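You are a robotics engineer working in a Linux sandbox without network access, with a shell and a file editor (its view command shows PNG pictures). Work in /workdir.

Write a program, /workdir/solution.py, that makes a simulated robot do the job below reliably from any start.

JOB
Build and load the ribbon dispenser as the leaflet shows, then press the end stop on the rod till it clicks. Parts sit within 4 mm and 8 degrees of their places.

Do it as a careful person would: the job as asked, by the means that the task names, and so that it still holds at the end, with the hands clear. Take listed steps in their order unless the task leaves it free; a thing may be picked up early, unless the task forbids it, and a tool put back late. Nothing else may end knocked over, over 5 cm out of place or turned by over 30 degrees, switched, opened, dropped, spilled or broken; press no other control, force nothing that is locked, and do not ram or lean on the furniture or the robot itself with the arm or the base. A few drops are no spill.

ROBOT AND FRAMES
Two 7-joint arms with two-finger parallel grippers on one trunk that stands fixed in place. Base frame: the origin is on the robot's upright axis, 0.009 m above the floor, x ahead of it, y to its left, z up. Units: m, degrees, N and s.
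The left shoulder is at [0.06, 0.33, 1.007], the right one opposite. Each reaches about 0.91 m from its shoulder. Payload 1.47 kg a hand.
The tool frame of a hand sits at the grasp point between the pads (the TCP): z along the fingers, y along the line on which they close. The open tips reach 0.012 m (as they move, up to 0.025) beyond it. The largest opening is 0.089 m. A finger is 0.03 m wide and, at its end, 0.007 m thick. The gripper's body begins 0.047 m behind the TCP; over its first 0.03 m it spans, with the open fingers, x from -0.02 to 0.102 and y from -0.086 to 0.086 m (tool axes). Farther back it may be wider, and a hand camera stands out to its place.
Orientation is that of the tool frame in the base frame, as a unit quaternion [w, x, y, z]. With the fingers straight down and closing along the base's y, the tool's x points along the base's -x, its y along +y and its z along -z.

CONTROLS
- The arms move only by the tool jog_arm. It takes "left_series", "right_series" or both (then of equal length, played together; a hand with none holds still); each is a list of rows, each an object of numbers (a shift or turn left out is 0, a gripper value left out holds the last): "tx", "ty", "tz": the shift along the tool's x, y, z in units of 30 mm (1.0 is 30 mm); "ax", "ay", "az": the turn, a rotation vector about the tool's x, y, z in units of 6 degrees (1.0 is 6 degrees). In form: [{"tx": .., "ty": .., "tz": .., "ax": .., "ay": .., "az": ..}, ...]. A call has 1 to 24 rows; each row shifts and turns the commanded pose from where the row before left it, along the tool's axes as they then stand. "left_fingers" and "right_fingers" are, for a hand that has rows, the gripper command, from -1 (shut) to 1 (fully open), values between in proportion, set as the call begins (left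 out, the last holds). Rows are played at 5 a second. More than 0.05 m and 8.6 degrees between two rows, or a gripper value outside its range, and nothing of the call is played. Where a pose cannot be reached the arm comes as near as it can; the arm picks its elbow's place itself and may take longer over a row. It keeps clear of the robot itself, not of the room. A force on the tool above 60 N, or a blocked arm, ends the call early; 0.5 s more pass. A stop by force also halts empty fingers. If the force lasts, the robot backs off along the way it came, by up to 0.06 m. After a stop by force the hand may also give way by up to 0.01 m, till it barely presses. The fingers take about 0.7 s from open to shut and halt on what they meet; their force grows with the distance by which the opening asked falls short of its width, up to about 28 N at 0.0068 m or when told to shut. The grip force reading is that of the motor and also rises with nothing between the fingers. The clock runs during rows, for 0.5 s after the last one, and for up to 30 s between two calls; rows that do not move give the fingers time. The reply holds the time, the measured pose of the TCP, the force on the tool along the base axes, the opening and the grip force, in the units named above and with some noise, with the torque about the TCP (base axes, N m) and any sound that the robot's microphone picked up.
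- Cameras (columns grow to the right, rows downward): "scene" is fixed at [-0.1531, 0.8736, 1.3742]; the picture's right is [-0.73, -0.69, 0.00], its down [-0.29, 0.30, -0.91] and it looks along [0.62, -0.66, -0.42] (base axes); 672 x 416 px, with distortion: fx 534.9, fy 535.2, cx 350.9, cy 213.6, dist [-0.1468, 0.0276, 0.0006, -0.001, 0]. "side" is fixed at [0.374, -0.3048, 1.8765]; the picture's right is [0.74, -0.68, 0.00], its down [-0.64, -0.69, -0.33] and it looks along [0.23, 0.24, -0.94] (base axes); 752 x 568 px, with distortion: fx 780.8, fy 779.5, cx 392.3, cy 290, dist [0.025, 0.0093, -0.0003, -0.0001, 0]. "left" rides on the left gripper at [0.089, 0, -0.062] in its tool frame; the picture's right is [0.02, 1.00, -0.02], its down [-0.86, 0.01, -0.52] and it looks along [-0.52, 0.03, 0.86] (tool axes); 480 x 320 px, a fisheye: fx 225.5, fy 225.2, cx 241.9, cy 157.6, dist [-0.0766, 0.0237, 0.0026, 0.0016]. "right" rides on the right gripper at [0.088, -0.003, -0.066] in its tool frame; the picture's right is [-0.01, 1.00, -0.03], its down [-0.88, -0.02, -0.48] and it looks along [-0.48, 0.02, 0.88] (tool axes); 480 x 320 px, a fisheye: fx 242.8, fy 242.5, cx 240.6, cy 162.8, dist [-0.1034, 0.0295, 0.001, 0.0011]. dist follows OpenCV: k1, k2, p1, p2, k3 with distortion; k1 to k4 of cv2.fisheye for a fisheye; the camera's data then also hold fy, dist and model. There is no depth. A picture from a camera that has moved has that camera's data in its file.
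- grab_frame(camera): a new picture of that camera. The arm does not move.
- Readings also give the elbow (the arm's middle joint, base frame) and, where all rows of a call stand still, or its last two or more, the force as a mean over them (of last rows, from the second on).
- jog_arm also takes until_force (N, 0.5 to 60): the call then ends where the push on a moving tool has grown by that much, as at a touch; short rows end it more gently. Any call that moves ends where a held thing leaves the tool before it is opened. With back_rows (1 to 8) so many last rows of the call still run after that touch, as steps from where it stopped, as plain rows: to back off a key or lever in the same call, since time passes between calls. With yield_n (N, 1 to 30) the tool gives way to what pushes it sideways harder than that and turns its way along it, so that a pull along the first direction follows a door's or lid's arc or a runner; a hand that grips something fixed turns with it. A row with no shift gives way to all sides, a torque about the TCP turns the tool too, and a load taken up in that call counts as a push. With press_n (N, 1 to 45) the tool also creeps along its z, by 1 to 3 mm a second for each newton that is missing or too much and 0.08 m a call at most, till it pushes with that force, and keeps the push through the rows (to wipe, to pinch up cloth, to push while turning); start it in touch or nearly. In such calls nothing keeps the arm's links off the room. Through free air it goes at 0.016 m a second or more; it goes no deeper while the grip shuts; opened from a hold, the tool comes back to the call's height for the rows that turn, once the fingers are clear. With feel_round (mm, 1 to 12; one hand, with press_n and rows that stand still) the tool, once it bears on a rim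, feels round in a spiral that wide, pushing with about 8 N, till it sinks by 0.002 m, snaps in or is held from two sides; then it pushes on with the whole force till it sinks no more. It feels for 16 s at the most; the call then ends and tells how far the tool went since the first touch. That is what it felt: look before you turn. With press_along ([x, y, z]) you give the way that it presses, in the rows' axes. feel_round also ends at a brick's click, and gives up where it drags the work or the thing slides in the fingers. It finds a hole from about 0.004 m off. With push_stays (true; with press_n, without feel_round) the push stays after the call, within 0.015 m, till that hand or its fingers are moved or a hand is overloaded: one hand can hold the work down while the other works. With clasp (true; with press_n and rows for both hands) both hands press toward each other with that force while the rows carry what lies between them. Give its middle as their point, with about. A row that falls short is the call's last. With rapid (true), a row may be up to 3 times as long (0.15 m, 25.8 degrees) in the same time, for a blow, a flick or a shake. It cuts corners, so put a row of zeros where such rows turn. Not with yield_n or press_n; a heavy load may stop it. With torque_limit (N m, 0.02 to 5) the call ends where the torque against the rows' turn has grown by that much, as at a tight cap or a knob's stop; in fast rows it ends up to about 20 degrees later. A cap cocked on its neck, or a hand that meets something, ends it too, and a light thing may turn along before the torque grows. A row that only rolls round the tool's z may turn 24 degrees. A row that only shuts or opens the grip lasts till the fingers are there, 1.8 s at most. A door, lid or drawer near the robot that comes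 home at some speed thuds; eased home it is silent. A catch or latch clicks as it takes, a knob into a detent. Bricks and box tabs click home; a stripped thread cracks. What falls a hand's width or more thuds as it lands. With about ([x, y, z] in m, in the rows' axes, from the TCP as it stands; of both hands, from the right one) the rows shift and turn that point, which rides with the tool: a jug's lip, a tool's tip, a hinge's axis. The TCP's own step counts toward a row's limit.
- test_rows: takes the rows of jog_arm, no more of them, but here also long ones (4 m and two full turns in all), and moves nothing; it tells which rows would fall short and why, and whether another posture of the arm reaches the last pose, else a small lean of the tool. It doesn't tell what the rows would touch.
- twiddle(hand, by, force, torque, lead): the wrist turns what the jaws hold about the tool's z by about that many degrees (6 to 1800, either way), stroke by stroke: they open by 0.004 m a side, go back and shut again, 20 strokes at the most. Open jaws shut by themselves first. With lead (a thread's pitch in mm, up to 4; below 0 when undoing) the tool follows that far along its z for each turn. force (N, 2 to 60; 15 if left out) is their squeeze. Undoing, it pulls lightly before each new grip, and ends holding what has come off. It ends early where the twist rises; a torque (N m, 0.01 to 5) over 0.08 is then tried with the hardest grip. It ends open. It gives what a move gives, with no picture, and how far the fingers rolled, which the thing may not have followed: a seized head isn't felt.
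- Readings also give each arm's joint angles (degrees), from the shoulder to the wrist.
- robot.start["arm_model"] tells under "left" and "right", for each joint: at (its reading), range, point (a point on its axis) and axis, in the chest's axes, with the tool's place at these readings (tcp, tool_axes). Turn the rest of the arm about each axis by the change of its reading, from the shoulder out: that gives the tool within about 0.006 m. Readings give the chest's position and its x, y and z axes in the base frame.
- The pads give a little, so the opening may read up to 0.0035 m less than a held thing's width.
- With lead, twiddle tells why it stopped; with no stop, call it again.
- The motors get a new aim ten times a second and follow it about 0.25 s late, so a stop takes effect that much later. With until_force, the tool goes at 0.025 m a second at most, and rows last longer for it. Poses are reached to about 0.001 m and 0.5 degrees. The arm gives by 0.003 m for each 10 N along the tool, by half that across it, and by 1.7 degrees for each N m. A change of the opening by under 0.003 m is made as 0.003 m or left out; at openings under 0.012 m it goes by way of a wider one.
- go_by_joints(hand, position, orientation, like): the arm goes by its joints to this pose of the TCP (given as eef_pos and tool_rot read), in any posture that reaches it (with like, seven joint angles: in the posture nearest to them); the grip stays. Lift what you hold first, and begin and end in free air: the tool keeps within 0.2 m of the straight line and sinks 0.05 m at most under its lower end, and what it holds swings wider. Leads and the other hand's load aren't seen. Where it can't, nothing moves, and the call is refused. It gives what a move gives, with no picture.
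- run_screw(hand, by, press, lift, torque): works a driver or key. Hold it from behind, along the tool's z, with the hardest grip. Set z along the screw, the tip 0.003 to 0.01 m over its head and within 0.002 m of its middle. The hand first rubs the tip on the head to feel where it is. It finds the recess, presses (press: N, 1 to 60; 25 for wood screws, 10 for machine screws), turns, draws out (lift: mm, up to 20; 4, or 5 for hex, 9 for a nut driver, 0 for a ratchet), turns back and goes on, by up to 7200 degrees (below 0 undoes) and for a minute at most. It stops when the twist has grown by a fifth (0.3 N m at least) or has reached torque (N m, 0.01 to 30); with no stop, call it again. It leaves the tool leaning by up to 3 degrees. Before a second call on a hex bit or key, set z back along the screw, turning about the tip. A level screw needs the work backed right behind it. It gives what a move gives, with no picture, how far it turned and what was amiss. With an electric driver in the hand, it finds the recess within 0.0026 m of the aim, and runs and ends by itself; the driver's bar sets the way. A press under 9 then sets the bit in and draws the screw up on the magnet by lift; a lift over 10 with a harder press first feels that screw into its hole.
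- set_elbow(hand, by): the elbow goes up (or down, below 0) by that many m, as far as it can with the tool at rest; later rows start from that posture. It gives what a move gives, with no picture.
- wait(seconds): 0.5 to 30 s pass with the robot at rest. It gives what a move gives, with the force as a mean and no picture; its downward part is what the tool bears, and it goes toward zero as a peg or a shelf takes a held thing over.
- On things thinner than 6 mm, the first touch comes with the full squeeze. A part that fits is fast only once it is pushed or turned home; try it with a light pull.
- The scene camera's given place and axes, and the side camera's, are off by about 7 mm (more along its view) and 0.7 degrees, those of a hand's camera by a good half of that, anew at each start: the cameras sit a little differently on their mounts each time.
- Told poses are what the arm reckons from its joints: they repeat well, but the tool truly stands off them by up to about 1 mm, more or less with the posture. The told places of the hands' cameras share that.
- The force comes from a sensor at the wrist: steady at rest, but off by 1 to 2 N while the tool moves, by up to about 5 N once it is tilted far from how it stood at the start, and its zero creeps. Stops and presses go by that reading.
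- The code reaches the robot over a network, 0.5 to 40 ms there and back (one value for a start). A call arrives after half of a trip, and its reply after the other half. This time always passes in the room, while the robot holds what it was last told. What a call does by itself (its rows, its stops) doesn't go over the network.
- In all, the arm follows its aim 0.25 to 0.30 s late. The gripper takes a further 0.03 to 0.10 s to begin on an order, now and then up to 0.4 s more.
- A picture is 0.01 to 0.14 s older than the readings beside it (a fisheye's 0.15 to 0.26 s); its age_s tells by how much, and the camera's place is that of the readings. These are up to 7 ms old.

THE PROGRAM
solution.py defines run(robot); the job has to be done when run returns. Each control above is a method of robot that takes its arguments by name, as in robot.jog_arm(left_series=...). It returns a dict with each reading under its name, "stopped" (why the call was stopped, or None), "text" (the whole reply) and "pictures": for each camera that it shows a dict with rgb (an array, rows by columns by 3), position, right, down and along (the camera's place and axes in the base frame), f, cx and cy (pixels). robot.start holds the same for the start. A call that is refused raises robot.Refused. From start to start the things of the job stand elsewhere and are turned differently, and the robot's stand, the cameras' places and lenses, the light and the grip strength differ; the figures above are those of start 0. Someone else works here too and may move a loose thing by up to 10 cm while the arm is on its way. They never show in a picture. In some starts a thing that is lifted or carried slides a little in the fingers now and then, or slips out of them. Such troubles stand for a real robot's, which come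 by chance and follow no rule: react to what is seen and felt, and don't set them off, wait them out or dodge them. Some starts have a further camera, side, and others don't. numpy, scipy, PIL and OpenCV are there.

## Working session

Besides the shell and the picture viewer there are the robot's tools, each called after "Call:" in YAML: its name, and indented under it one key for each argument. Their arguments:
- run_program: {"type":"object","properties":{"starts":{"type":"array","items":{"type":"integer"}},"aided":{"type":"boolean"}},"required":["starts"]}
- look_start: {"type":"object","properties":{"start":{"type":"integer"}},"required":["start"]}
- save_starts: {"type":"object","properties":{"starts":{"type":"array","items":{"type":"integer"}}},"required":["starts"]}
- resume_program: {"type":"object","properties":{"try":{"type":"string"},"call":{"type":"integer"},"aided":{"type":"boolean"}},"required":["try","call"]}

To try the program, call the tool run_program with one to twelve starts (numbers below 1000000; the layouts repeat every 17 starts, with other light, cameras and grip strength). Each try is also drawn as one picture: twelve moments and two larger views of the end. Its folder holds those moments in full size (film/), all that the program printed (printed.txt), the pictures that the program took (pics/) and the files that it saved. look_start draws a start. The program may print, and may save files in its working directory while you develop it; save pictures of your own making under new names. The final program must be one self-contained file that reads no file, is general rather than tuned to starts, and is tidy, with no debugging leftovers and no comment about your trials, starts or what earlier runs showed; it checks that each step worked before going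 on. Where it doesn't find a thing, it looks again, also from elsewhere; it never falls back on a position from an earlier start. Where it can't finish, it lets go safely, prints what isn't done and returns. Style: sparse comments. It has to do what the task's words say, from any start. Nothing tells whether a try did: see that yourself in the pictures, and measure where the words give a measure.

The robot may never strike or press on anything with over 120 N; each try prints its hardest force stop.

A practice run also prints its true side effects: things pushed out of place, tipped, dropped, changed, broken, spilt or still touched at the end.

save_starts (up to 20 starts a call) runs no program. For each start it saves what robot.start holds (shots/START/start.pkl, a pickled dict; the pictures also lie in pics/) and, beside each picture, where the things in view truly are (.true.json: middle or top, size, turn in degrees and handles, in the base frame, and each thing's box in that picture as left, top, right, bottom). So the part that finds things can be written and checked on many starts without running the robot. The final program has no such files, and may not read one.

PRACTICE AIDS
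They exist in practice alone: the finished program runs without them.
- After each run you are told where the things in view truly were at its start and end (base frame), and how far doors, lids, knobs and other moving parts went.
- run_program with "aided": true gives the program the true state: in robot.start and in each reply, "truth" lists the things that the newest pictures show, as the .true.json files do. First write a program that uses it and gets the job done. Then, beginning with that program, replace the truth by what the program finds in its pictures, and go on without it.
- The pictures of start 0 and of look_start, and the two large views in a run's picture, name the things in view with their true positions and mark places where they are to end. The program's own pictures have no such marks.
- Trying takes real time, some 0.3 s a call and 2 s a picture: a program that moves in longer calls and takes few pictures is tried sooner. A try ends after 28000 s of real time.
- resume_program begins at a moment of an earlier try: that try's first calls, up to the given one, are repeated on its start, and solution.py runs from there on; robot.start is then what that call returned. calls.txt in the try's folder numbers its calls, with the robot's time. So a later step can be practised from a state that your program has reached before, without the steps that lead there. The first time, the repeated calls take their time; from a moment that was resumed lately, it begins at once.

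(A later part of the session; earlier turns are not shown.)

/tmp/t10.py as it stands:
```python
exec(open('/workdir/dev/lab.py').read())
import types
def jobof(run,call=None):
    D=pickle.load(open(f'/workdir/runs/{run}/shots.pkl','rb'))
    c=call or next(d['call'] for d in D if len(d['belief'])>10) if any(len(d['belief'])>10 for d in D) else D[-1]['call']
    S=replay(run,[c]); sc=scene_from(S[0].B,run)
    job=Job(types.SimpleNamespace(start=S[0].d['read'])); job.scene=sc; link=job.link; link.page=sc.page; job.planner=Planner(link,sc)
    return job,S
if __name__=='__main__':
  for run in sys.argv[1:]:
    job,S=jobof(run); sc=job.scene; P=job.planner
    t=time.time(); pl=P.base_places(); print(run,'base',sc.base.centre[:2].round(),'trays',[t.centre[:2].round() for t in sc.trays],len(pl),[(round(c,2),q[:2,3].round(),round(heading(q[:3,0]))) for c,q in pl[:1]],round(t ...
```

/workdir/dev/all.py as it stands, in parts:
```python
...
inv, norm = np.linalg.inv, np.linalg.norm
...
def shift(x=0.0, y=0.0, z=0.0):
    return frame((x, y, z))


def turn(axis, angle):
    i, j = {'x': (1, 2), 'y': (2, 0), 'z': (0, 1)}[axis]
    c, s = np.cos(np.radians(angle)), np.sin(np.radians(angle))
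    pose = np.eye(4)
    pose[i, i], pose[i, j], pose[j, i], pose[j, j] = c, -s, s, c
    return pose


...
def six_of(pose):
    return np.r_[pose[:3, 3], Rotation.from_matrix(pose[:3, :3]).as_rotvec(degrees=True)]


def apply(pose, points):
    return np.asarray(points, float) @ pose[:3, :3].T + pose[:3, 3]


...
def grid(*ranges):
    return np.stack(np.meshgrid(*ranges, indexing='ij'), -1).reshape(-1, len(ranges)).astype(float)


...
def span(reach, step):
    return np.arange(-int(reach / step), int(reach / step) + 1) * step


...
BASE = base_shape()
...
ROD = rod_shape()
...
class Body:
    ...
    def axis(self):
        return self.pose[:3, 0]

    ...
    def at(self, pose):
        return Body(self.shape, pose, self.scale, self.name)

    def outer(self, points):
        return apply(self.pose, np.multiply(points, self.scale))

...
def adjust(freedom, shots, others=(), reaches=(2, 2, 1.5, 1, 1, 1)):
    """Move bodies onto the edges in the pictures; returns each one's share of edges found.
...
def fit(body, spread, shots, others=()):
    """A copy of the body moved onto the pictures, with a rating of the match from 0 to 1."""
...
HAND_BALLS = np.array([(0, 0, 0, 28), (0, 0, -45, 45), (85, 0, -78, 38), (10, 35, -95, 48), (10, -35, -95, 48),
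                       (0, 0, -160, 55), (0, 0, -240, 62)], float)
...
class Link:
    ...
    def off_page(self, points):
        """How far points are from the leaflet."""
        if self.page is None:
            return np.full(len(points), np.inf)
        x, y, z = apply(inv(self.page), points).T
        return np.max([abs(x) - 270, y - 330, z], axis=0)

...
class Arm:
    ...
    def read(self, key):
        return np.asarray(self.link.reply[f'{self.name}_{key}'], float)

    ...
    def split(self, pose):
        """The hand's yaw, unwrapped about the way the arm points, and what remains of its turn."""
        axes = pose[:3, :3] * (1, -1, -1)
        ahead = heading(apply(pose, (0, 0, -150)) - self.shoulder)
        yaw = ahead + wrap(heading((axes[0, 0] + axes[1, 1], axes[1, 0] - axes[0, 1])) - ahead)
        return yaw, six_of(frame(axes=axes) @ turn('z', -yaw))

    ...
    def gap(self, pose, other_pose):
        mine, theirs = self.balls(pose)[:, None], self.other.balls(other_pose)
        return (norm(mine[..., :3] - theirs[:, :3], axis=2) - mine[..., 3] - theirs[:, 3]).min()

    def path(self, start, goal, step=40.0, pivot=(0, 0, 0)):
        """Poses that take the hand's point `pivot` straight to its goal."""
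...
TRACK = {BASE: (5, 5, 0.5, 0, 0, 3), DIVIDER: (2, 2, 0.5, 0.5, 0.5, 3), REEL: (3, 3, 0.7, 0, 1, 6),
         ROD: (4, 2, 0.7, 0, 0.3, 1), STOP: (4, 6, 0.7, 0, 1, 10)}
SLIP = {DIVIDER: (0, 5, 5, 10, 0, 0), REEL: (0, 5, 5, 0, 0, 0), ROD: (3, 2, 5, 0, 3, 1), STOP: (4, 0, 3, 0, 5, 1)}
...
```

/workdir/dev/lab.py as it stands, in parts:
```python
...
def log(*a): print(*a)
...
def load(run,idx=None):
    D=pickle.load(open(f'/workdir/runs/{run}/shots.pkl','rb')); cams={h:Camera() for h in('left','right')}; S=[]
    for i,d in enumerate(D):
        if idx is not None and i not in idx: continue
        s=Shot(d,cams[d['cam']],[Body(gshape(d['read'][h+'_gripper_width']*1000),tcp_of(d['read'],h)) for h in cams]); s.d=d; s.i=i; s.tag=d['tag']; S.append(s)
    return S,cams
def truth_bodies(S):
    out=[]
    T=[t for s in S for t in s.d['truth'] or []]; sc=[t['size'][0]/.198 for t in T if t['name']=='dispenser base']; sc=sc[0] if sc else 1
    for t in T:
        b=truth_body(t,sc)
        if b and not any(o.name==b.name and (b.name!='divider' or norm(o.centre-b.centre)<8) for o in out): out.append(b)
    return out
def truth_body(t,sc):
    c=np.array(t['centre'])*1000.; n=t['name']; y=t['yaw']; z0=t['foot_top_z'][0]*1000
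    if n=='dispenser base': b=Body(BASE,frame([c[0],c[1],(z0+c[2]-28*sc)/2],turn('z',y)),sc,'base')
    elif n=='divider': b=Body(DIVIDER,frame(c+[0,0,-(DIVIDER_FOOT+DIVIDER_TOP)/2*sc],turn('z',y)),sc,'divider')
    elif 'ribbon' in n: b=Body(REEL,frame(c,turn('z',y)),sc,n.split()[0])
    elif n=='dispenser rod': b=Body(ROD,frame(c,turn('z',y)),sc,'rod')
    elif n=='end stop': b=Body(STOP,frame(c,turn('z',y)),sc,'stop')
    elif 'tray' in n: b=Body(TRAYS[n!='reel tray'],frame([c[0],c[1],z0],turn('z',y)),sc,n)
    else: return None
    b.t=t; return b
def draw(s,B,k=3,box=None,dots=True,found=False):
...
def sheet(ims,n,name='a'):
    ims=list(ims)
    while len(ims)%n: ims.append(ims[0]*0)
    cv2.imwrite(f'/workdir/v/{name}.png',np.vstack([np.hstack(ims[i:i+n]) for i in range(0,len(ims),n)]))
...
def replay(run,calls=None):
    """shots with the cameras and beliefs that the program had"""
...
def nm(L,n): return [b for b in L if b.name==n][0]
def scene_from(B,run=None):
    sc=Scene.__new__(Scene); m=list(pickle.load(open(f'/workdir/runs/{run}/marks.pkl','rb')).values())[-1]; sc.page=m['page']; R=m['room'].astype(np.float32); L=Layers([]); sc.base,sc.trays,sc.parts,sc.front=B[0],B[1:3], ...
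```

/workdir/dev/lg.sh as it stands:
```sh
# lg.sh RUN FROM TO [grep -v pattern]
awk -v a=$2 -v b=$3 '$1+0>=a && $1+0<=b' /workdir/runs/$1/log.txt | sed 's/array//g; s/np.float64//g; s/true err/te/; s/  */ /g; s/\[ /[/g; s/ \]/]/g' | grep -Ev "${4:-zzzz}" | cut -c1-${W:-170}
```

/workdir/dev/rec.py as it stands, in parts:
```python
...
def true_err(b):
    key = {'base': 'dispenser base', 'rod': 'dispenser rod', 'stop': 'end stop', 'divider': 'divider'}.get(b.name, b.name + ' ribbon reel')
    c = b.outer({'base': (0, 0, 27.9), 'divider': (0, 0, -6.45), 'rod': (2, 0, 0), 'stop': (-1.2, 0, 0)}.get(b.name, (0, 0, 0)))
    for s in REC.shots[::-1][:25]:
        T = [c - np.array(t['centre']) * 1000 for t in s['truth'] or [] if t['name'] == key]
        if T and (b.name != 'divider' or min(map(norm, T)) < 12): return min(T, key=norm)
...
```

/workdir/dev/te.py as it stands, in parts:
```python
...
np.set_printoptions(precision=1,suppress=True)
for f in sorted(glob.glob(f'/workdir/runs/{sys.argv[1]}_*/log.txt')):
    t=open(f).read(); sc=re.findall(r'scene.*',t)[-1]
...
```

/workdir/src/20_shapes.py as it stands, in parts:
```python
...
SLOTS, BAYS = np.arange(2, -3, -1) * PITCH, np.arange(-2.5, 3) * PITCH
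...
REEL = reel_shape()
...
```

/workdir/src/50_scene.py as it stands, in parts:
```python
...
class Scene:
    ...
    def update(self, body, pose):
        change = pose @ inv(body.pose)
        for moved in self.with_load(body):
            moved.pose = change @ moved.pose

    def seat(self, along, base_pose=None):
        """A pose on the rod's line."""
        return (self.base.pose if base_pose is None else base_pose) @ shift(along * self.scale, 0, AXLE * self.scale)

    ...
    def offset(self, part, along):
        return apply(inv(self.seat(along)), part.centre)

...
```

```bash
cd /workdir; W=170 bash dev/lg.sh 024_start57 488 541 'track (red|orange|yellow|green|blue|purple|divider)' | tail -22; cat > /tmp/t13.py <<'E'
import sys,pickle,numpy as np
D=pickle.load(open(f'/workdir/runs/{sys.argv[1]}/shots.pkl','rb'))
for d in D:
    if int(sys.argv[2])<=d['call']<=int(sys.argv[3]):
        T=d['truth']; print(d['call'],d['cam'],[(t['name'][-4:] if 'disp' in t['name'] else t['name'][:3],[round(1000*x) for x in t['centre']],t['yaw']) if 'disp' in t['name'] else (t['name'][:3],round(1000*t['centre'][1])) for t in T if ('disp' in t['name'] and 'leaf' not in t['name']) or 'ribbon' in t['name']])
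E
python /tmp/t13.py 024_start52 700 765; sed -n 714,738p runs/024_start52/calls.txt | cut -c1-160; python /tmp/t13.py 024_start57 500 580
```

```text
493 track base 0.49 [0.6 -0.9 -1.4] te [0.4 -0.2 -1.]
493 inspected [('red', ([-76. , 0.2, -0.7])), ('orange', ([-45.3, 0. , -1.4])), ('yellow', ([-14.2, 0.4, -1.7])), ('green', ([15.6, 0.2, -1.5])), ('blue', ([76.2, 0.8, -2
493 == threading the rod
493 take rod right 0.3 w 20 yaw -78 -90 tilt roll [3.1 0.] [623.4 20.2 750.8]
498 track rod 0.79 [0.6 1.7 0.1] te [0.5 0.7 -0.6]
502 down [0.7 0.8 0.8 -0.1 0. -0.2] False
503 gripped 20.4 20.2
504 weight 0.3
518 track base 0.63 [-0.8 1.3 0.8] te [-0.4 1.1 -0.2]
518 watch 0.68 in hand [0.9 -0.3 -5.6 -0. -3.6 -0.] base [-0.2 1.3 0.4] part [-0.4 -0.2 -3.1]
528 pushed [199.6 0.4 -0.4] [0.3 0.5 -0.9] [-0.5 1.7 0.2]
532 pushed [74.7 -0.6 -4.3] [0.3 0.6 -1.2] [-0.5 2.1 0.1]
536 pushed [71. 1.1 -3.6] [0.3 0.4 -1.3] [-0.6 2. 0.1]
540 pushed [67.1 0.9 -3.8] [0.4 0. -1.5] [-0.6 1.9 0.2]
706 left []
711 left []
713 right []
738 right []
743 right []
748 right []
752 right []
758 left []
763 right []
714 1082.8 s jog_arm
715 1086.8 s go_by_joints
716 1088.1 s jog_arm
717 1089.2 s jog_arm
718 1092.6 s jog_arm
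719 1093.7 s jog_arm
720 1094.6 s jog_arm
721 1095.6 s jog_arm
722 1096.5 s jog_arm
723 1097.9 s jog_arm
724 1098.8 s jog_arm
725 1099.8 s jog_arm
726 1101.2 s jog_arm
727 1102.2 s jog_arm
728 1103.1 s jog_arm
729 1104.0 s jog_arm
730 1113.2 s jog_arm
731 1114.3 s jog_arm
732 1115.2 s jog_arm
733 1116.6 s jog_arm
734 1117.9 s jog_arm
735 1119.2 s jog_arm
736 1119.9 s jog_arm
737 1121.0 s wait
738 1121.0 s grab_frame
511 left [('base', [623, 24, 741], -90.0), ('red', 99), ('ora', 69), ('yel', 38), ('gre', 9), ('pur', -20), ('blu', -51), (' rod', [623, -192, 747], 32.0)]
516 left [('base', [623, 24, 741], -90.0), ('red', 99), ('ora', 69), ('yel', 38), ('gre', 9), ('pur', -20), ('blu', -51), (' rod', [623, -192, 747], 32.0)]
518 right [('base', [623, 24, 741], -90.0), ('red', 99), ('ora', 69), ('yel', 38), ('gre', 9), ('pur', -20), ('blu', -51), (' rod', [623, -192, 747], 32.0)]
566 left [('base', [623, 43, 741], -90.0), ('red', 118), ('ora', 89), ('yel', 62), ('gre', 29), ('pur', -2), ('blu', -33), (' rod', [623, -190, 752], -5.0)]
571 left [('base', [623, 43, 741], -90.0), ('red', 118), ('ora', 89), ('yel', 62), ('gre', 29), ('pur', -2), ('blu', -33), (' rod', [623, -190, 752], -5.0)]
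573 right [('base', [623, 43, 741], -90.0), ('red', 118), ('ora', 89), ('yel', 62), ('gre', 29), ('pur', -2), ('blu', -33), (' rod', [623, -190, 752], -5.0)]
```

```bash
cd /workdir; cat dev/show.py; python dev/show.py 024_start51 1.3 2 119-140; sed -n 124,131p runs/024_start51/calls.txt | cut -c1-300
```

```text
"""python dev/show.py RUN scale ncols a-b c ...  (pictures by call number, beliefs drawn with d)"""
exec(open('/workdir/dev/lab.py').read())
dots='d' in sys.argv; A=[a for a in sys.argv[4:] if a!='d']
S=replay(sys.argv[1],[tuple(map(int,a.split('-'))) if '-' in a else int(a) for a in A])
sheet([draw(s,s.B if dots else [],float(sys.argv[2])) for s in S],int(sys.argv[3])); print([s.i for s in S])
[119, 124, 136]
124 187.9 s grab_frame
125 189.3 s jog_arm
126 190.3 s jog_arm
127 191.3 s jog_arm
128 192.3 s jog_arm
129 194.0 s jog_arm
130 195.1 s jog_arm
131 196.7 s wait
```

View /workdir/v/a.png

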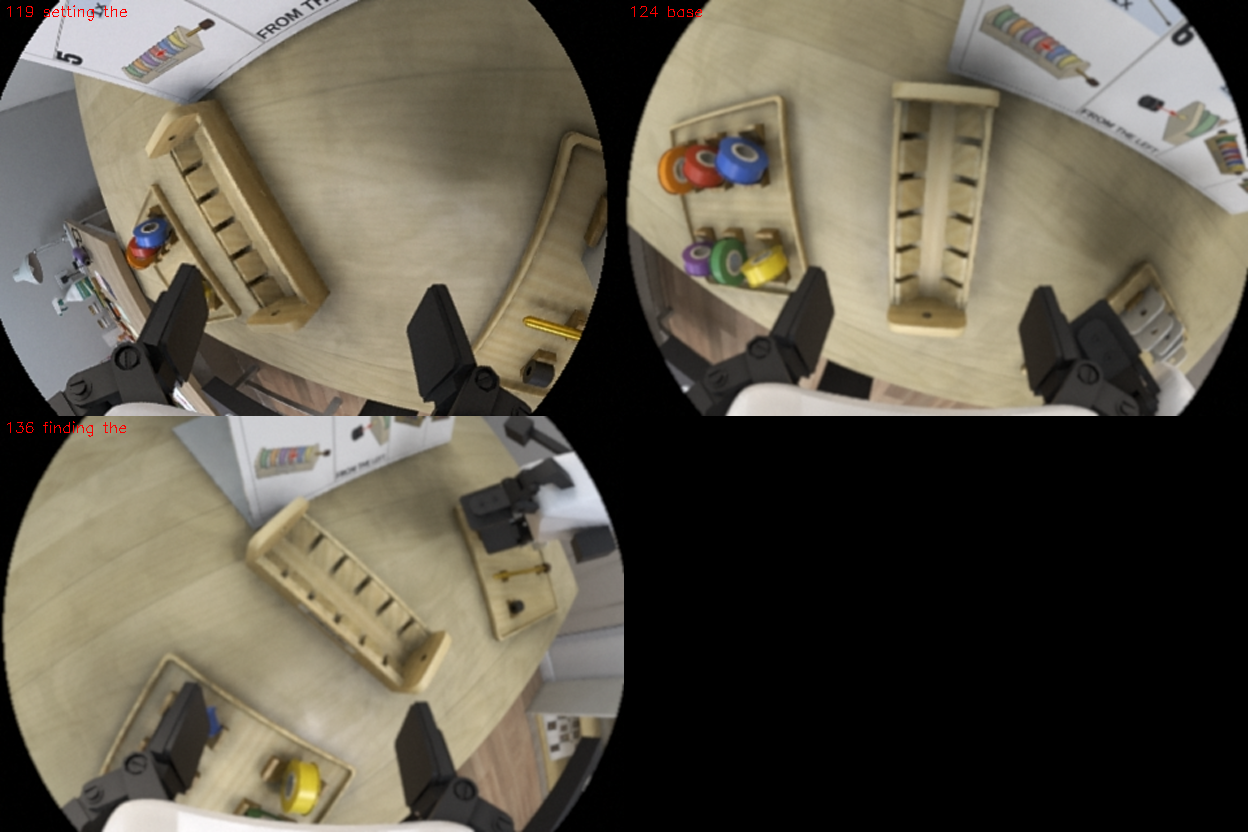

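```bash
cd /workdir; cat src/40_fit.py; cat > /tmp/t14.py <<'E'
__name__='x'
exec(open('/tmp/t10.py').read())
job,S=jobof('024_start51',124); l,r=job.link.arms
print('gap', [round(l.gap(shift(z=-k)@l.pose,r.pose)) for k in (0,40,80,120)], l.pose[:3,3], r.pose[:3,3],'page',[(job.link.off_page(apply(shift(z=-k)@l.pose,HAND_BALLS[:,:3]))-HAND_BALLS[:,3]).min().round() for k in (0,40,80,120)])
S=replay('024_start57',[511,516,518,566]); B=S[2].B; rod=nm(B,'rod')
others=[b for b in B if b is not rod]
m=fit(rod,SLIP[ROD],S[:3],others); print(m.rating,six_of(inv(rod.pose)@m.pose))
pose=S[2].tcp; hold=inv(pose)@rod.pose
R=[fit(rod.at(pose @ shift(x, 0, 18 + z) @ turn('y', angle) @ shift(z=-18) @ hold),SLIP[ROD],S[:3],others) for x, z, angle in grid(span(7, 7), (0, 7, 14), span(10, 5))]
R.sort(key=lambda m:-m.rating)
for q in R[:5]: print(round(q.rating,2),six_of(inv(rod.pose)@q.pose),q.centre)
sheet([draw(s,[R[0]],1.4) for s in S[:3]],2)
E
python /tmp/t14.py
```

```text
# ---------------------------------------------------------------- fitting shapes to pictures

def image_normals(tangents, slopes):
    return unit(np.einsum('ni,nij->nj', tangents, slopes))[:, ::-1] * (1, -1)


def nearest_edges(shot, pixels, normals, reach):
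    """Distance along each normal to the likeliest edge, and how clear that edge is."""
    steps = span(2 * reach + 2, 0.5)
    across = pixels[:, None] + steps[:, None] * normals[:, None]
    along = (normals[:, ::-1] * (1, -1))[:, None]
    strip = sum(sample(shot.image, across + k * along, cv2.INTER_CUBIC) for k in (-1, 0, 1)) / 3
    slope = np.sqrt(((strip[:, 2:] - strip[:, :-2]) ** 2).mean(2))
    before, here, after, steps = slope[:, :-2], slope[:, 1:-1], slope[:, 2:], steps[2:-2]
    clear = (here >= before) * (here > after) * here ** 2 / (here ** 2 + shot.faint ** 2)
    best = np.arange(len(pixels)), np.argmax(clear * here ** 0.25 * np.exp(-0.5 * (steps / reach) ** 2), 1)
    between = 0.25 * (after - before)[best] / np.maximum((2 * here - before - after)[best], 1e-6)
    return steps[best[1]] + np.clip(between, -0.25, 0.25), clear[best]


def adjust(freedom, shots, others=(), reaches=(2, 2, 1.5, 1, 1, 1)):
    """Move bodies onto the edges in the pictures; returns each one's share of edges found.

    `freedom` gives each body's, camera's or shot's expected error: shifts, turns, percent of size.
    """
    slots = {body: slice(7 * k, 7 * k + 7) for k, body in enumerate(freedom)}
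    spread = np.concatenate([np.r_[errors, 0][:7] for errors in freedom.values()]).astype(float)
    parts = [body for body in freedom if body.shape]
    total = np.zeros(len(spread))
    for reach in reaches:
        matrix, vector = np.eye(len(spread)), -total
        tally = {part: np.array([0.0, 10.0]) for part in parts}
        for shot, part in itertools.product(shots, parts):
            points, tangents = shot.outline(part, {*parts, *others} - {part})
            if len(points) < 3:
                continue
            pixels, slopes = shot.linearise(points)
            normals = image_normals(tangents, slopes)
            miss, clear = nearest_edges(shot, pixels, normals, reach)
            gain = np.einsum('nij,nj->ni', slopes, normals)
            rows = np.zeros((len(points), len(spread)))
            for body, pose, sign in ((part, part.pose, 1), (shot.camera, shot.pose, -1), (shot.play, shot.pose, -1)):
                if body in slots:
                    lever, push = (points - pose[:3, 3]) @ pose[:3, :3], sign * gain @ pose[:3, :3]
                    rows[:, slots[body]] = np.c_[push, np.radians(np.cross(lever, push)), (lever * push).sum(1) / 100]
            rows *= spread
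            weighted = rows.T * clear / (1 + (miss / reach) ** 2) ** 2
            matrix, vector = matrix + weighted @ rows, vector + weighted @ miss
            tally[part] += clear @ np.exp(-miss ** 2), len(miss)
        step = np.linalg.solve(matrix, vector)
        total += step
        for body, slot in slots.items():
            change = (step * spread)[slot]
            body.pose, body.scale = body.pose @ motion(change), body.scale * (1 + change[6] / 100)
    return [found / count for found, count in tally.values()]


gap [20, 16, 21, 17] [743.1 101.3 851.4] [758.2 -25.2 816.5] page [np.float64(113.0), np.float64(94.0), np.float64(74.0), np.float64(54.0)]
0.7492075555161548 [-0.18 -0.5  -2.29 -0.   -1.92  0.21]
0.75 [-0.18 -0.5  -2.29 -0.   -1.92  0.21] [ 622.26 -189.28  746.81]
0.75 [-0.24 -0.5  -2.3   0.   -1.92  0.22] [ 622.26 -189.22  746.79]
0.75 [-0.18 -0.5  -2.29 -0.01 -1.92  0.21] [ 622.26 -189.28  746.81]
0.73 [-0.13 -0.48 -2.44  0.   -2.03  0.19] [ 622.29 -189.34  746.66]
0.68 [ 1.97 -0.42 -2.76  0.   -1.23  0.35] [ 622.34 -191.43  746.33]
```

View /workdir/v/a.png

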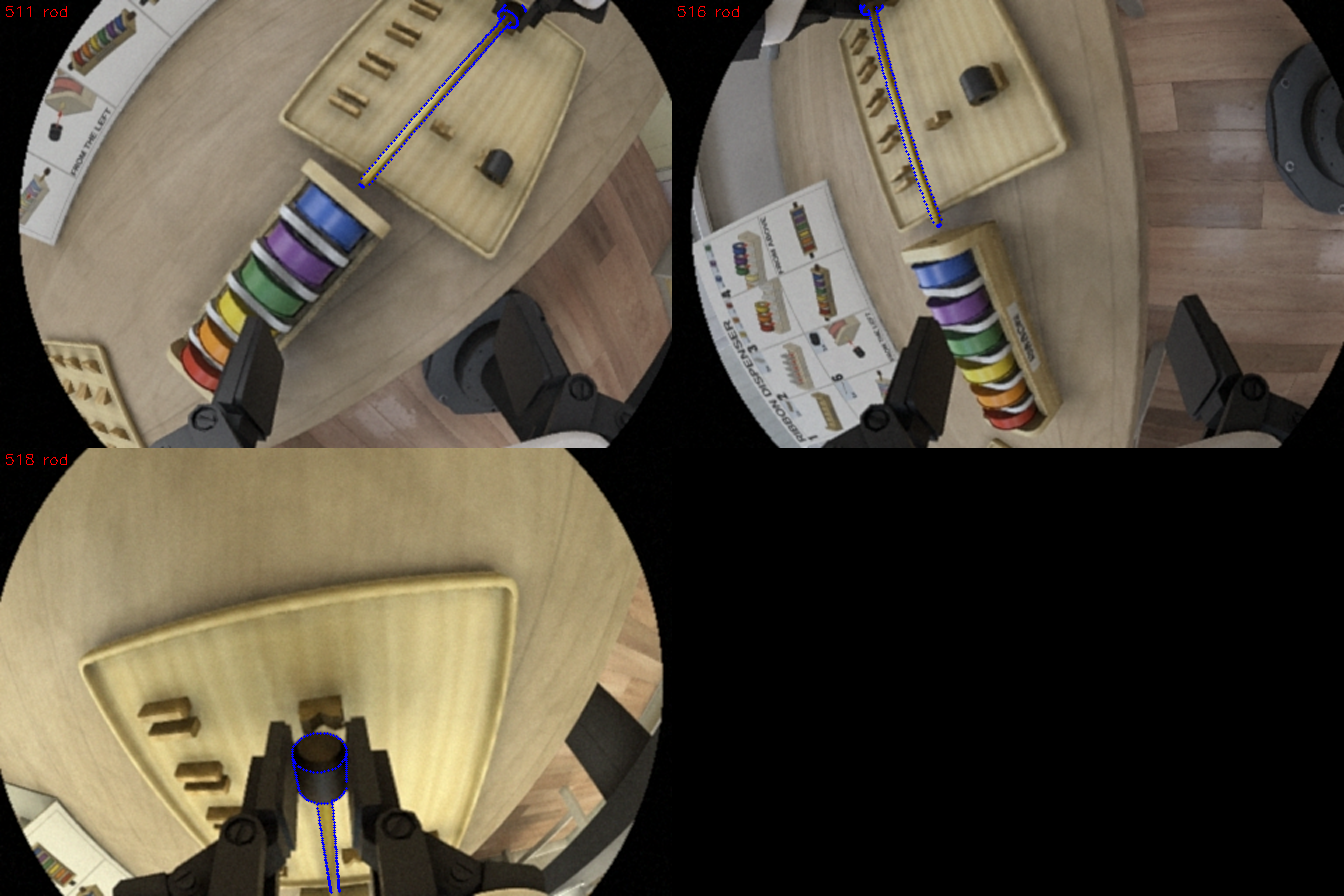

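```bash
cd /workdir; grep -n -A16 "^def fit" src/45_find.py; cat > /tmp/t15.py <<'E'
exec(open('/workdir/dev/lab.py').read())
import re,os
for r in sorted(glob.glob('/workdir/runs/02[34]_*')):
    run=os.path.basename(r); step=''
    for line in open(r+'/log.txt'):
        if ' == ' in line: step=line
        if ' watch ' in line and 'rod' in step:
            c=int(line.split()[0]); S=replay(run,[(c-13,c)])[-3:]; B=S[-1].B; rod=nm(B,'rod'); base=B[0]
            T=[t for s in S for t in s.d['truth'] if t['name']=='dispenser rod']; TB=[t for s in S for t in s.d['truth'] if t['name']=='dispenser base']
            if not T or not TB: continue
            rel=(np.array(T[-1]['centre'])-TB[-1]['centre'])*1000
            def err(rod,base): return np.r_[(rod.outer((2,0,0))-base.outer((0,0,27.9))-rel)[[0,2]],np.degrees(rod.axis[2]),np.degrees(np.cross(rod.axis,base.axis)[2])].round(1)
            m=fit(rod,SLIP[ROD],S,B); b=fit(base,TRACK[BASE],S,B); out=[err(m,b)]
            for own,oth in (((.5,.05),(1.5,.15)),((.5,.05),(.7,.07))):
                m2,b2=m.at(m.pose),b.at(b.pose)
                for s in S: s.play.pose=np.eye(4)
                play={s.play:np.repeat(own if s.d['cam']=='right' else oth,3) for s in S}
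                adjust({b2:TRACK[BASE],m2:SLIP[ROD],**play},S,[x for x in B[1:] if x is not rod]); out.append(err(m2,b2))
            print(run[4:],c,round(m.rating,2),*out,re.sub(' +',' ',line[line.index('watch')+6:].strip()).split('base')[0],line.split('part')[-1].strip())
E
python /tmp/t15.py
```

```text
56:def fit(body, spread, shots, others=()):
57-    """A copy of the body moved onto the pictures, with a rating of the match from 0 to 1."""
58-    others = [other for other in others if other is not body and norm(other.centre - body.centre) < 200]
59-    body, spread = body.at(body.pose), np.array(spread, float)
60-    for share in (1, 0.4):
61-        scatter(body, spread * share, shots, others)
62-    body.rating = adjust({body: spread}, shots, others)[0]
63-    if patches(body):
64-        body.rating *= min(1.0, 0.4 + tint_of(body, shots, others))
65-    return body
66-
67-
68-def best_of(bodies):
69-    return max(bodies, key=lambda body: body.rating)
70-
71-
72-def tumble(body, shots, others, is_possible):
start10 521 0.62 [-0.7 -0.4  2.5 -0.8] [-0.5  0.3  3.2 -0.2] [-0.7  0.1  3.2 -0.2] 0.61 in hand [-1.1 -1.6 -6.8 -0. -4.2 -0.3]  [-2.3  0.8 -1.2]
start12 547 0.71 [-0.6  0.   0.1 -0.3] [-1.4  0.3  0.1 -0.2] [-0.9 -0.1  0.2 -0.2] 0.69 in hand [ 0.5 0.2 1.3 -0. -0.2 -0.2]  [-0.2  0.7  1.4]
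start40 533 0.74 [-0.   0.7  0.4 -1. ] [-0.5  0.4  0.5 -0.9] [-0.2  0.4  0.5 -0.9] 0.74 in hand [-0.9 -0.9 -1.7 -0. -0.7 0.4]  [-0.3  1.5  1.1]
start42 559 0.74 [-0.9  1.9 -0.2 -0.3] [-1.3  1.7 -0.1 -0.3] [-1.   1.8 -0.1 -0.3] 0.74 in hand [-0.4 -0.5 1.2 -0. 0.2 0.2]  [-0.4  1.2  1. ]
start47 510 0.73 [-0.7 -0.7  0.4 -0.3] [-0.9 -0.9  1.  -0.2] [-0.8 -0.8  1.  -0.2] 0.73 in hand [-1.3 -0. -1.3 -0. -1. 0. ]  [-0.7  0.2 -1.1]
start48 550 0.68 [-0.7  1.1  0.1  0. ] [-1.1  0.9  0.3  0.1] [-0.7  0.6  0.4  0.1] 0.68 in hand [ 0.3 -0.2 0.1 0. -0.5 0.1]  [-0.3  0.2  0.8]
start50 529 0.73 [-0.2  0.1  0.  -0.6] [-0.4  0.2  0.  -0.3] [-0.4  0.3  0.1 -0.4] 0.73 in hand [-0.2 0.4 0.5 -0. -0.5 0.1]  [ 0.2  1.6 -0.6]
start7 536 0.72 [ 0.2  0.2  0.4 -0.1] [-0.5  0.5  0.   0.1] [-0.2  0.3  0.1  0.1] 0.72 in hand [-0.6 0.6 0.1 -0. 0.1 -0.4]  [0.2 0.7 1.6]
start51 599 0.62 [ 1.   0.8 -0.5 -1. ] [ 1.   0.3 -0.3 -0.5] [ 0.8  0.4 -0.4 -0.6] 0.62 in hand [-0.2 -0.5 1.3 0. 0.1 0.4]  [-0.5 -1.1  0.8]
start53 536 0.7 [ 1.4 -1.   1.2 -0.2] [ 0.1  0.3  0.9 -0.3] [ 0.5 -0.2  0.9 -0.2] 0.7 in hand [ 0. -0.2 -1. -0. -0.9 -0.1]  [0.2 0.7 0.2]
start54 606 0.69 [-0.4  0.4  0.1 -0.2] [-0.8 -0.2  0.1  0. ] [-0.6 -0.2  0.2  0.1] 0.69 in hand [-1. 0.3 1. -0. -0. -0.2]  [-0.5  0.1  0.7]
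start55 578 0.64 [ 0.   2.1 -0.9 -1.3] [-0.   1.3 -0.2 -0.8] [-0.   1.6 -0.4 -0.8] 0.64 in hand [ 0.1 -0.8 1.4 -0. 0.4 0.6]  [-0.4 -0.8 -0. ]
start55 639 0.65 [ 0.5  1.8  0.6 -3. ] [ 0.8  0.9  1.5 -2.5] [ 0.8  1.1  1.4 -2.5] 0.65 in hand [ 0.5 -0.4 -1.8 0. -0.7 0.4]  [-1.  -0.3  0.6]
start55 713 0.66 [0.3 0.2 0.1 0. ] [0.  0.2 1.1 0.4] [0.2 0.4 1.  0.4] 0.66 in hand [-0.3 0.7 -1.4 0. -1. -0.4]  [-0.5 -0.3 -0.5]
start56 565 0.7 [-0.6  0.3 -0.2 -0.8] [-1.2  0.3 -0.2 -0.6] [-1.  -0.2 -0.2 -0.6] 0.6 in hand [-0.6 -0.7 -0.4 0. 0.3 0.4]  [-0.9  0.7  0.7]
start57 518 0.75 [-0.4  0.1  2.  -0.4] [-1.   0.3  1.8 -0.4] [-0.7  0.1  1.8 -0.4] 0.68 in hand [ 0.9 -0.3 -5.6 -0. -3.6 -0. ]  [-0.4 -0.2 -3.1]
start57 573 0.72 [-0.5  0.4 -0.6 -0.6] [-1.5  1.1 -1.  -0.5] [-1.   0.8 -0.9 -0.5] 0.72 in hand [-0.2 -0.5 2. -0. 0.8 0.2]  [-0.5  0.8  0.8]
start57 672 0.73 [ 0.1  0.1  1.1 -0.7] [-0.8  0.4  1.1 -0.7] [-0.4  0.1  1.  -0.7] 0.73 in hand [ 0.3 -0.7 -2.1 -0. -1.3 0.2]  [0.3 0.7 0. ]
start58 533 0.75 [-0.4  0.7  0.7  0.1] [-1.   1.8 -0.1  0.1] [-0.8  1.6 -0.   0.1] 0.75 in hand [-0.8 0.2 1. -0. -0.1 -0.2]  [-0.2  0.1  1.1]
start59 600 0.82 [ 0.6  1.6  0.3 -0.4] [ 0.4  1.9  0.5 -0.3] [ 0.5  1.9  0.5 -0.3] 0.82 in hand [-0.7 -0.5 -1.6 -0. -0.5 0.1]  [-0.2  0.9  0.6]
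start60 663 0.71 [-0.2 -1.1  0.7 -0.3] [-0.4 -1.4  0.6 -0. ] [-0.3 -1.5  0.7 -0. ] 0.71 in hand [-0.9 0.2 -1.2 -0. -0.5 0. ]  [-0.2  1.9 -1.9]
start61 522 0.58 [ 0.5  0.8  0.4 -0.2] [-0.7  1.4  0.  -0.4] [-0.5  1.4  0.1 -0.4] 0.63 in hand [-0.5 -0.7 -2.1 -0. -1.4 0.2]  [-0.5 -0.2  0.1]
start62 546 0.71 [-0.1 -0.8 -0.1 -0.5] [-0.3 -1.3 -0.1 -0.2] [-0.2 -1.3 -0.  -0.2] 0.71 in hand [-1.5 -0.1 -2. 0. 0.1 0.2]  [0.6 1.4 0.1]
```

```bash
cd /workdir; W=150 bash dev/lg.sh 024_start55 550 745 'track (red|orange|yellow|green|blue|purple|divider)' ; python /tmp/t13.py 024_start55 570 720 | awk 'NR%3==0' | cut -c1-220; sed -n 1,55p src/45_find.py
```

```text
552 track base 0.46 [0.6 -0.4 -1.2] te [-1.1 -1.1 -2.3]
552 inspected [('red', ([47.8, 0.4, -1.2])), ('orange', ([-46.8, 1.1, -1.6])), ('yellow', ([15.7, 0.7, -2.])), ('green', ([77. , -0.1, -1.4])), ('blue
552 == threading the rod
552 take rod right 0.66 w 21 yaw 87 -88 tilt roll [0.3 0.] [620. -76.9 746.9]
557 track rod 0.71 [-0.4 -1.4 -0.4] te [-1.4 -1.9 -1.4]
561 down [-0. 0.2 -0.1 0. -0.2 0.1] False
562 gripped 21.3 20.9
563 weight 1.3
578 track base 0.61 [0.2 2. 1.1] te [-1. 0.8 -1.2]
578 watch 0.64 in hand [0.1 -0.8 1.4 -0. 0.4 0.6] base [-0.3 0.8 -1.2] part [-0.4 -0.8 -0.]
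581 off goal left [-0.6 1.3 -2.9 -0.2 -0.4 -0.] None
582 off goal left [0.7 -1.2 3. 0.2 0.7 0.1] None
590 pushed [208.8 0.7 0.3] [0.9 0.9 -0.4] [0. 1.9 0.1]
592 pushed [205.7 0.5 -2.6] [1. 0.9 -0.4] [-0.4 1.2 -0.2]
596 pushed [202.6 3.1 2.1] [1. 0.8 -0.4] [-0.5 1.1 0.]
599 pushed [199.8 -2.4 1.6] [0.9 0.6 -0.5] [-0.3 1.7 -0.6]
601 pushed [196.6 -0.2 3.] [0.8 0.7 -0.3] [-0.8 1.9 -0.1]
604 pushed [193.2 1.3 -1.2] [1. 0.9 -0.5] [-0.8 1.5 0.1]
606 pushed [189.9 1.4 -0.8] [1. 1. -0.5] [-1. 1.4 0.1]
608 pushed [185.9 4.3 -2.2] [1.2 1. -0.6] [-0.4 1.8 -0.3]
612 pushed [182.8 3. -0.8] [0.9 0.5 -0.7] [-0.3 1.5 -0.5]
616 pushed [180.1 4.3 -2.3] [0.9 0.8 -0.6] [-0.4 1.2 -0.6]
620 pushed [177.4 1.9 -3.1] [1.2 -0.1 -0.6] [-0.8 2.4 0.]
622 pushed [173.1 1.9 -0.4] [1. 0.8 -0.6] [-0.6 1.9 0.5]
639 track base 0.3 [5.9 13.9 0.1] te [-1.4 -23.3 -1.1]
639 watch 0.65 in hand [0.5 -0.4 -1.8 0. -0.7 0.4] base [-7.3 -37.2 -1.2] part [-1. -0.3 0.6]
653 review base [(0.54, ([626.7, -33.8, 709.4]), 0.0)]
661 swing refused left [463.7 230. 940.8]
672 review base [(0.56, ([626.7, -34.2, 710.3]), 0.0)]
685 review base [(0.53, ([626.6, -33.8, 709.5]), 0.0)]
699 review base [(0.52, ([626.5, -33.8, 709.3]), 0.0)]
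699 found 0.52 [626.5 -33.8 709.3] [0. -1. -0.] [-1.5 0.2 -0.8]
713 track base 0.62 [0.2 0.5 0.5] te [-1.3 0.7 -0.4]
713 watch 0.66 in hand [-0.3 0.7 -1.4 0. -1. -0.4] base [-0.5 -0.9 -0.7] part [-0.5 -0.3 -0.5]
723 pushed [-0.3 0.3 -0.3] [1.1 -3.6 0.4] [-0.5 2.9 -0.3]
731 track base 0.59 [0.7 3.8 -0.2] te [1.2 -1.1 -0.9]
731 track rod 0.58 [0.1 -3. -1.2] te [1.5 -0.9 -0.9]
731 seated? rod [3. 0.1 -1.2] 0.1
731 == setting the base
736 track base 0.45 [-2.8 -1.7 -1.1] te [-1.6 -2.8 -2.]
736 mark base (0, -35.5, 19) right 0.3610972762107849
736 place [(0.71, ([620. , -32.8]), -90), (0.73, ([620. , -52.8]), -90)] now [625.4 -32.8 708.2] -88 0.26
736 == checking the dispenser
578 right [('base', [621, -72, 738], -88.0), ('blu', 5), ('ora', -26), ('pur', -58), ('yel', -88), ('red', -120), ('gre', -148), (' rod', [627, -296, 748], -178.0)]
639 right [('base', [628, -34, 738], -88.0), ('blu', 42), ('ora', 11), ('pur', -20), ('yel', -50), ('red', -83), ('gre', -112), (' rod', [628, -295, 746], 169.0)]
653 left [('base', [628, -34, 738], -88.0), ('blu', 42), ('ora', 11), ('pur', -20), ('yel', -50), ('red', -83), ('gre', -112), (' rod', [628, -295, 746], 169.0)]
664 left [('base', [628, -34, 738], -88.0), ('blu', 42), ('ora', 11), ('pur', -20), ('yel', -50), ('red', -83), ('gre', -112), (' rod', [628, -295, 746], 168.0)]
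676 left [('base', [628, -34, 738], -88.0), ('blu', 42), ('ora', 11), ('pur', -20), ('yel', -50), ('red', -83), ('gre', -112), (' rod', [628, -295, 746], 168.0)]
690 left [('base', [628, -34, 738], -88.0), ('blu', 42), ('ora', 11), ('pur', -20), ('yel', -50), ('red', -83), ('gre', -112), (' rod', [628, -295, 746], 168.0)]
706 left [('base', [628, -34, 738], -88.0), ('blu', 42), ('ora', 11), ('pur', -20), ('yel', -50), ('red', -83), ('gre', -112), (' rod', [636, -257, 748], 171.0)]
def patches(body):
    """The body's coloured portions: the name of each one's look, and points within it."""
    if body.shape is ROD:
        knob = ROD.flesh[:, 0] > KNOB_START
        return [('rod', body.outer(ROD.flesh[~knob])), ('knob', body.outer(ROD.flesh[knob]))]
    return [(body.name, body.outer(body.shape.flesh))] if body.shape in (DIVIDER, REEL, STOP) else []


def patches_in_view(body, shot, others):
    for name, points in patches(body):
        points = points[::1 + len(points) // 50]
        points = points[shot.sees(points, others)]
        if len(points):
            yield name, points


def tint_of(body, shots, others):
    tints = [shot.tint(name, shot.project(points[None]))[0]
             for shot in shots for name, points in patches_in_view(body, shot, others)]
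    return np.concatenate([[0], *tints]).mean()


def scatter(body, spread, shots, others, count=500):
    """Try many small moves of the body and keep the one that suits the pictures best."""
    moves = np.random.default_rng(0).uniform(-1, 1, (count, 6)) * spread[:6]
    moves[0] = 0
    poses = np.c_[Rotation.from_rotvec(moves[:, 3:], degrees=True).as_matrix() - np.eye(3), moves[:, :3, None]]
    changes = (body.pose[:3, :3] @ poses).reshape(count, 12)

    def moved(shot, points):
        pixels, slopes = shot.linearise(points)
        levers = np.c_[body.inner(points) * body.scale, np.ones(len(points))]
        flows = np.einsum('nij,nk->iknj', slopes, levers).reshape(12, -1)
        return pixels + (changes @ flows).reshape(count, -1, 2), slopes

    edges, tints = [np.zeros((count, 1))], [np.zeros((count, 1))]
    for shot in shots:
        points, tangents = shot.outline(body, others)
        if len(points):
            stride = 1 + len(points) // 150
            pixels, slopes = moved(shot, points[::stride])
            x, y = image_normals(tangents[::stride], slopes).T
            field = sample(shot.soft_edges, pixels)
            edges.append(field[..., 0] * (x * x - y * y) + field[..., 1] * 2 * x * y)
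        tints += [shot.tint(name, moved(shot, points)[0]) for name, points in patches_in_view(body, shot, others)]
    scores = np.hstack(edges).mean(1) + np.hstack(tints).mean(1)
    body.pose, body.rating = body.pose @ motion(moves[np.argmax(scores)]), scores.max()
    return body


def best_views(point, shots, count=6):
    seeing = [shot for shot in shots if shot.sees(point[None])[0]]
    return sorted(seeing, key=lambda shot: norm(shot.pose[:3, 3] - point))[:count]
```

```bash
cd /workdir
grep -n "BAYS\|SLOTS =" src/20_shapes.py; sed -n '/^def reel_shape/,/^def /p;/^REEL/p' src/20_shapes.py | head -30; cat > /tmp/t16.py <<'E'
exec(open('/workdir/dev/lab.py').read())
import re,os
E=[]
for r in sorted(glob.glob('/workdir/runs/02[34]_*')):
    run=os.path.basename(r)
    c=[int(l.split()[0]) for l in open(r+'/log.txt') if 'inspected' in l][0]
    S=replay(run,[(c-6,c)])[-2:]; B=S[-1].B; T={t['name']:t for s in S for t in s.d['truth']}
    if 'dispenser base' not in T: continue
    sc=scene_from(B,run); base=sc.base
    sc.update(base,fit(base,TRACK[BASE],S,B).pose)
    reels=sorted([b for b in B if b.shape is REEL],key=lambda b:sc.offset(b,0)[0])
    tr=np.array([(np.array(T[b.name+' ribbon reel']['centre'])-T['dispenser base']['centre'])@base.axis*1000 for b in reels])
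    for b in reels: b.pose=fit(b,TRACK[REEL],S,B).pose
    e1=np.array([sc.offset(b,0)[0] for b in reels])-tr
    # each camera by itself, reel confined to its bay
    out=[]
    for s in S:
        sc.update(base,fit(base,TRACK[BASE],[s],B).pose); o=[]
        for b,al in zip(reels,BAYS):
            m=fit(b.at(sc.seat(al)@shift(z=-1)),(4.5,.5,.7,0,.5,2),[s],[x for x in B if x is not b]); o.append(sc.offset(m,0)[0])
        out.append(o)
    e2=np.array(out)-tr
    E.append([e1,*e2,e2.mean(0)]); print(run[4:],e1.round(1),e2.mean(0).round(1))
E=np.array(E); print(np.sqrt((E**2).mean(0)),abs(E).max((0,2)))
E
python /tmp/t16.py
```

```text
7:SLOTS, BAYS = np.arange(2, -3, -1) * PITCH, np.arange(-2.5, 3) * PITCH
REEL_RADIUS = 25.8
def reel_shape():
    shape, rim = Shape(1.5, bore=17).prism(arc(23.9), -7.7, 7.7, caps=False), arc(REEL_RADIUS)
    shape.step = 4
    for side in (-1, 1):
        shape.prism(rim, *sorted((side * 7.7, side * 8.7)), caps=False, sides=False).mark(arc(14), side * 8.7, side)
        for a, b in zip(rim, np.roll(rim, -1, 0)):
            shape.line((side * 8.7, *a), (side * 8.7, *b), (1, 0, 0), (-1, 0, 0))
    return shape


def rod_shape():
REEL = reel_shape()
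start10 [ 0.1  0.1  0.2 -0.  -0.1  1.6] [ 0.1  0.4  0.6  0.2 -0.3  1.3]
start12 [ 0.1 -0.1 -0.   0.3  0.6  2.5] [ 0.8  0.1 -0.   0.5 -0.1  0.8]
start40 [ 0.3 -0.4  0.   1.3  0.1  0.1] [ 0.5 -0.1 -0.3  0.8  0.5 -0.5]
start42 [-1.  -0.6 -0.   0.2  1.3  0.8] [-0.5 -0.5 -0.  -0.1  0.7 -0.6]
start47 [-0.9 -1.   0.5 -0.5 -0.7  0.1] [-0.5 -0.3 -0.4 -0.7 -0.9 -0.3]
start48 [-0.5 -1.5 -1.3  0.1  0.1 -0.3] [-0.4 -1.1 -1.1 -0.5 -0.6 -0.6]
start50 [-0.9  0.3 -0.5 -0.  -1.4 -1.1] [-0.5 -0.1  0.   0.2 -0.7 -1.3]
start7 [ 0.1 -0.3 -0.2  0.3 -0.8 -0.7] [-0.1  0.1  0.1  0.2 -0.6 -0.1]
start51 [ 1.5  0.4  0.5  0.3 -0.1 -0.7] [ 0.6 -0.1  0.1 -0.2 -0.4  0.7]
start52 [-0.1 -0.   0.4 -0.2  1.7  1.2] [ 0.1  0.1  0.2 -0.2  1.   1.6]
start53 [-0.7 -0.5 -0.   0.4  0.2  1.1] [-0.1 -0.1  0.6  0.6 -0.1  0.4]
start54 [ 1.4  0.7  0.9  0.8  0.2 -0. ] [ 1.   0.4  0.5  0.5 -0.2 -0. ]
start55 [-1.2 -0.8  0.4 -0.3 -0.2  0.9] [-0.1 -0.   0.  -0.4  0.2  0.6]
start56 [-0.2  0.4  0.4  0.7  0.7 -0.2] [-0.1  0.7  0.5  0.5  0.6 -0.1]
start57 [-1.1 -0.6 -0.5  0.5  0.9  1.1] [-0.5  0.2 -0.1  0.3  0.8  0.5]
start58 [-0.1 -0.3 -0.8  0.4 -0.4  0.3] [-0.4 -0.6 -0.4  0.3 -0.6  0. ]
start59 [-0.9 -0.6 -1.5 -0.5 -0.5  0.3] [-0.7 -0.8 -0.7 -0.7 -0.4 -0.2]
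start60 [-0.1  0.9  0.7  1.9  1.1  1.7] [-0.1  0.5  0.7  0.8  0.8  0.6]
start61 [ 1.2 -0.  -0.8  0.   0.  -0.3] [-0.3 -0.4 -0.5 -0.3  0.1 -0.3]
start62 [-0.4 -1.1  0.3  0.5  1.1 -0.3] [ 0.2 -0.1  0.3  0.5 -0.  -0.4]
[[0.81 0.67 0.63 0.64 0.77 1.  ]
 [0.46 0.59 0.54 0.53 0.79 0.64]
 [0.56 0.47 0.48 0.49 0.48 1.06]
 [0.45 0.44 0.46 0.46 0.55 0.69]] [2.5  1.59 3.   1.6 ]
```

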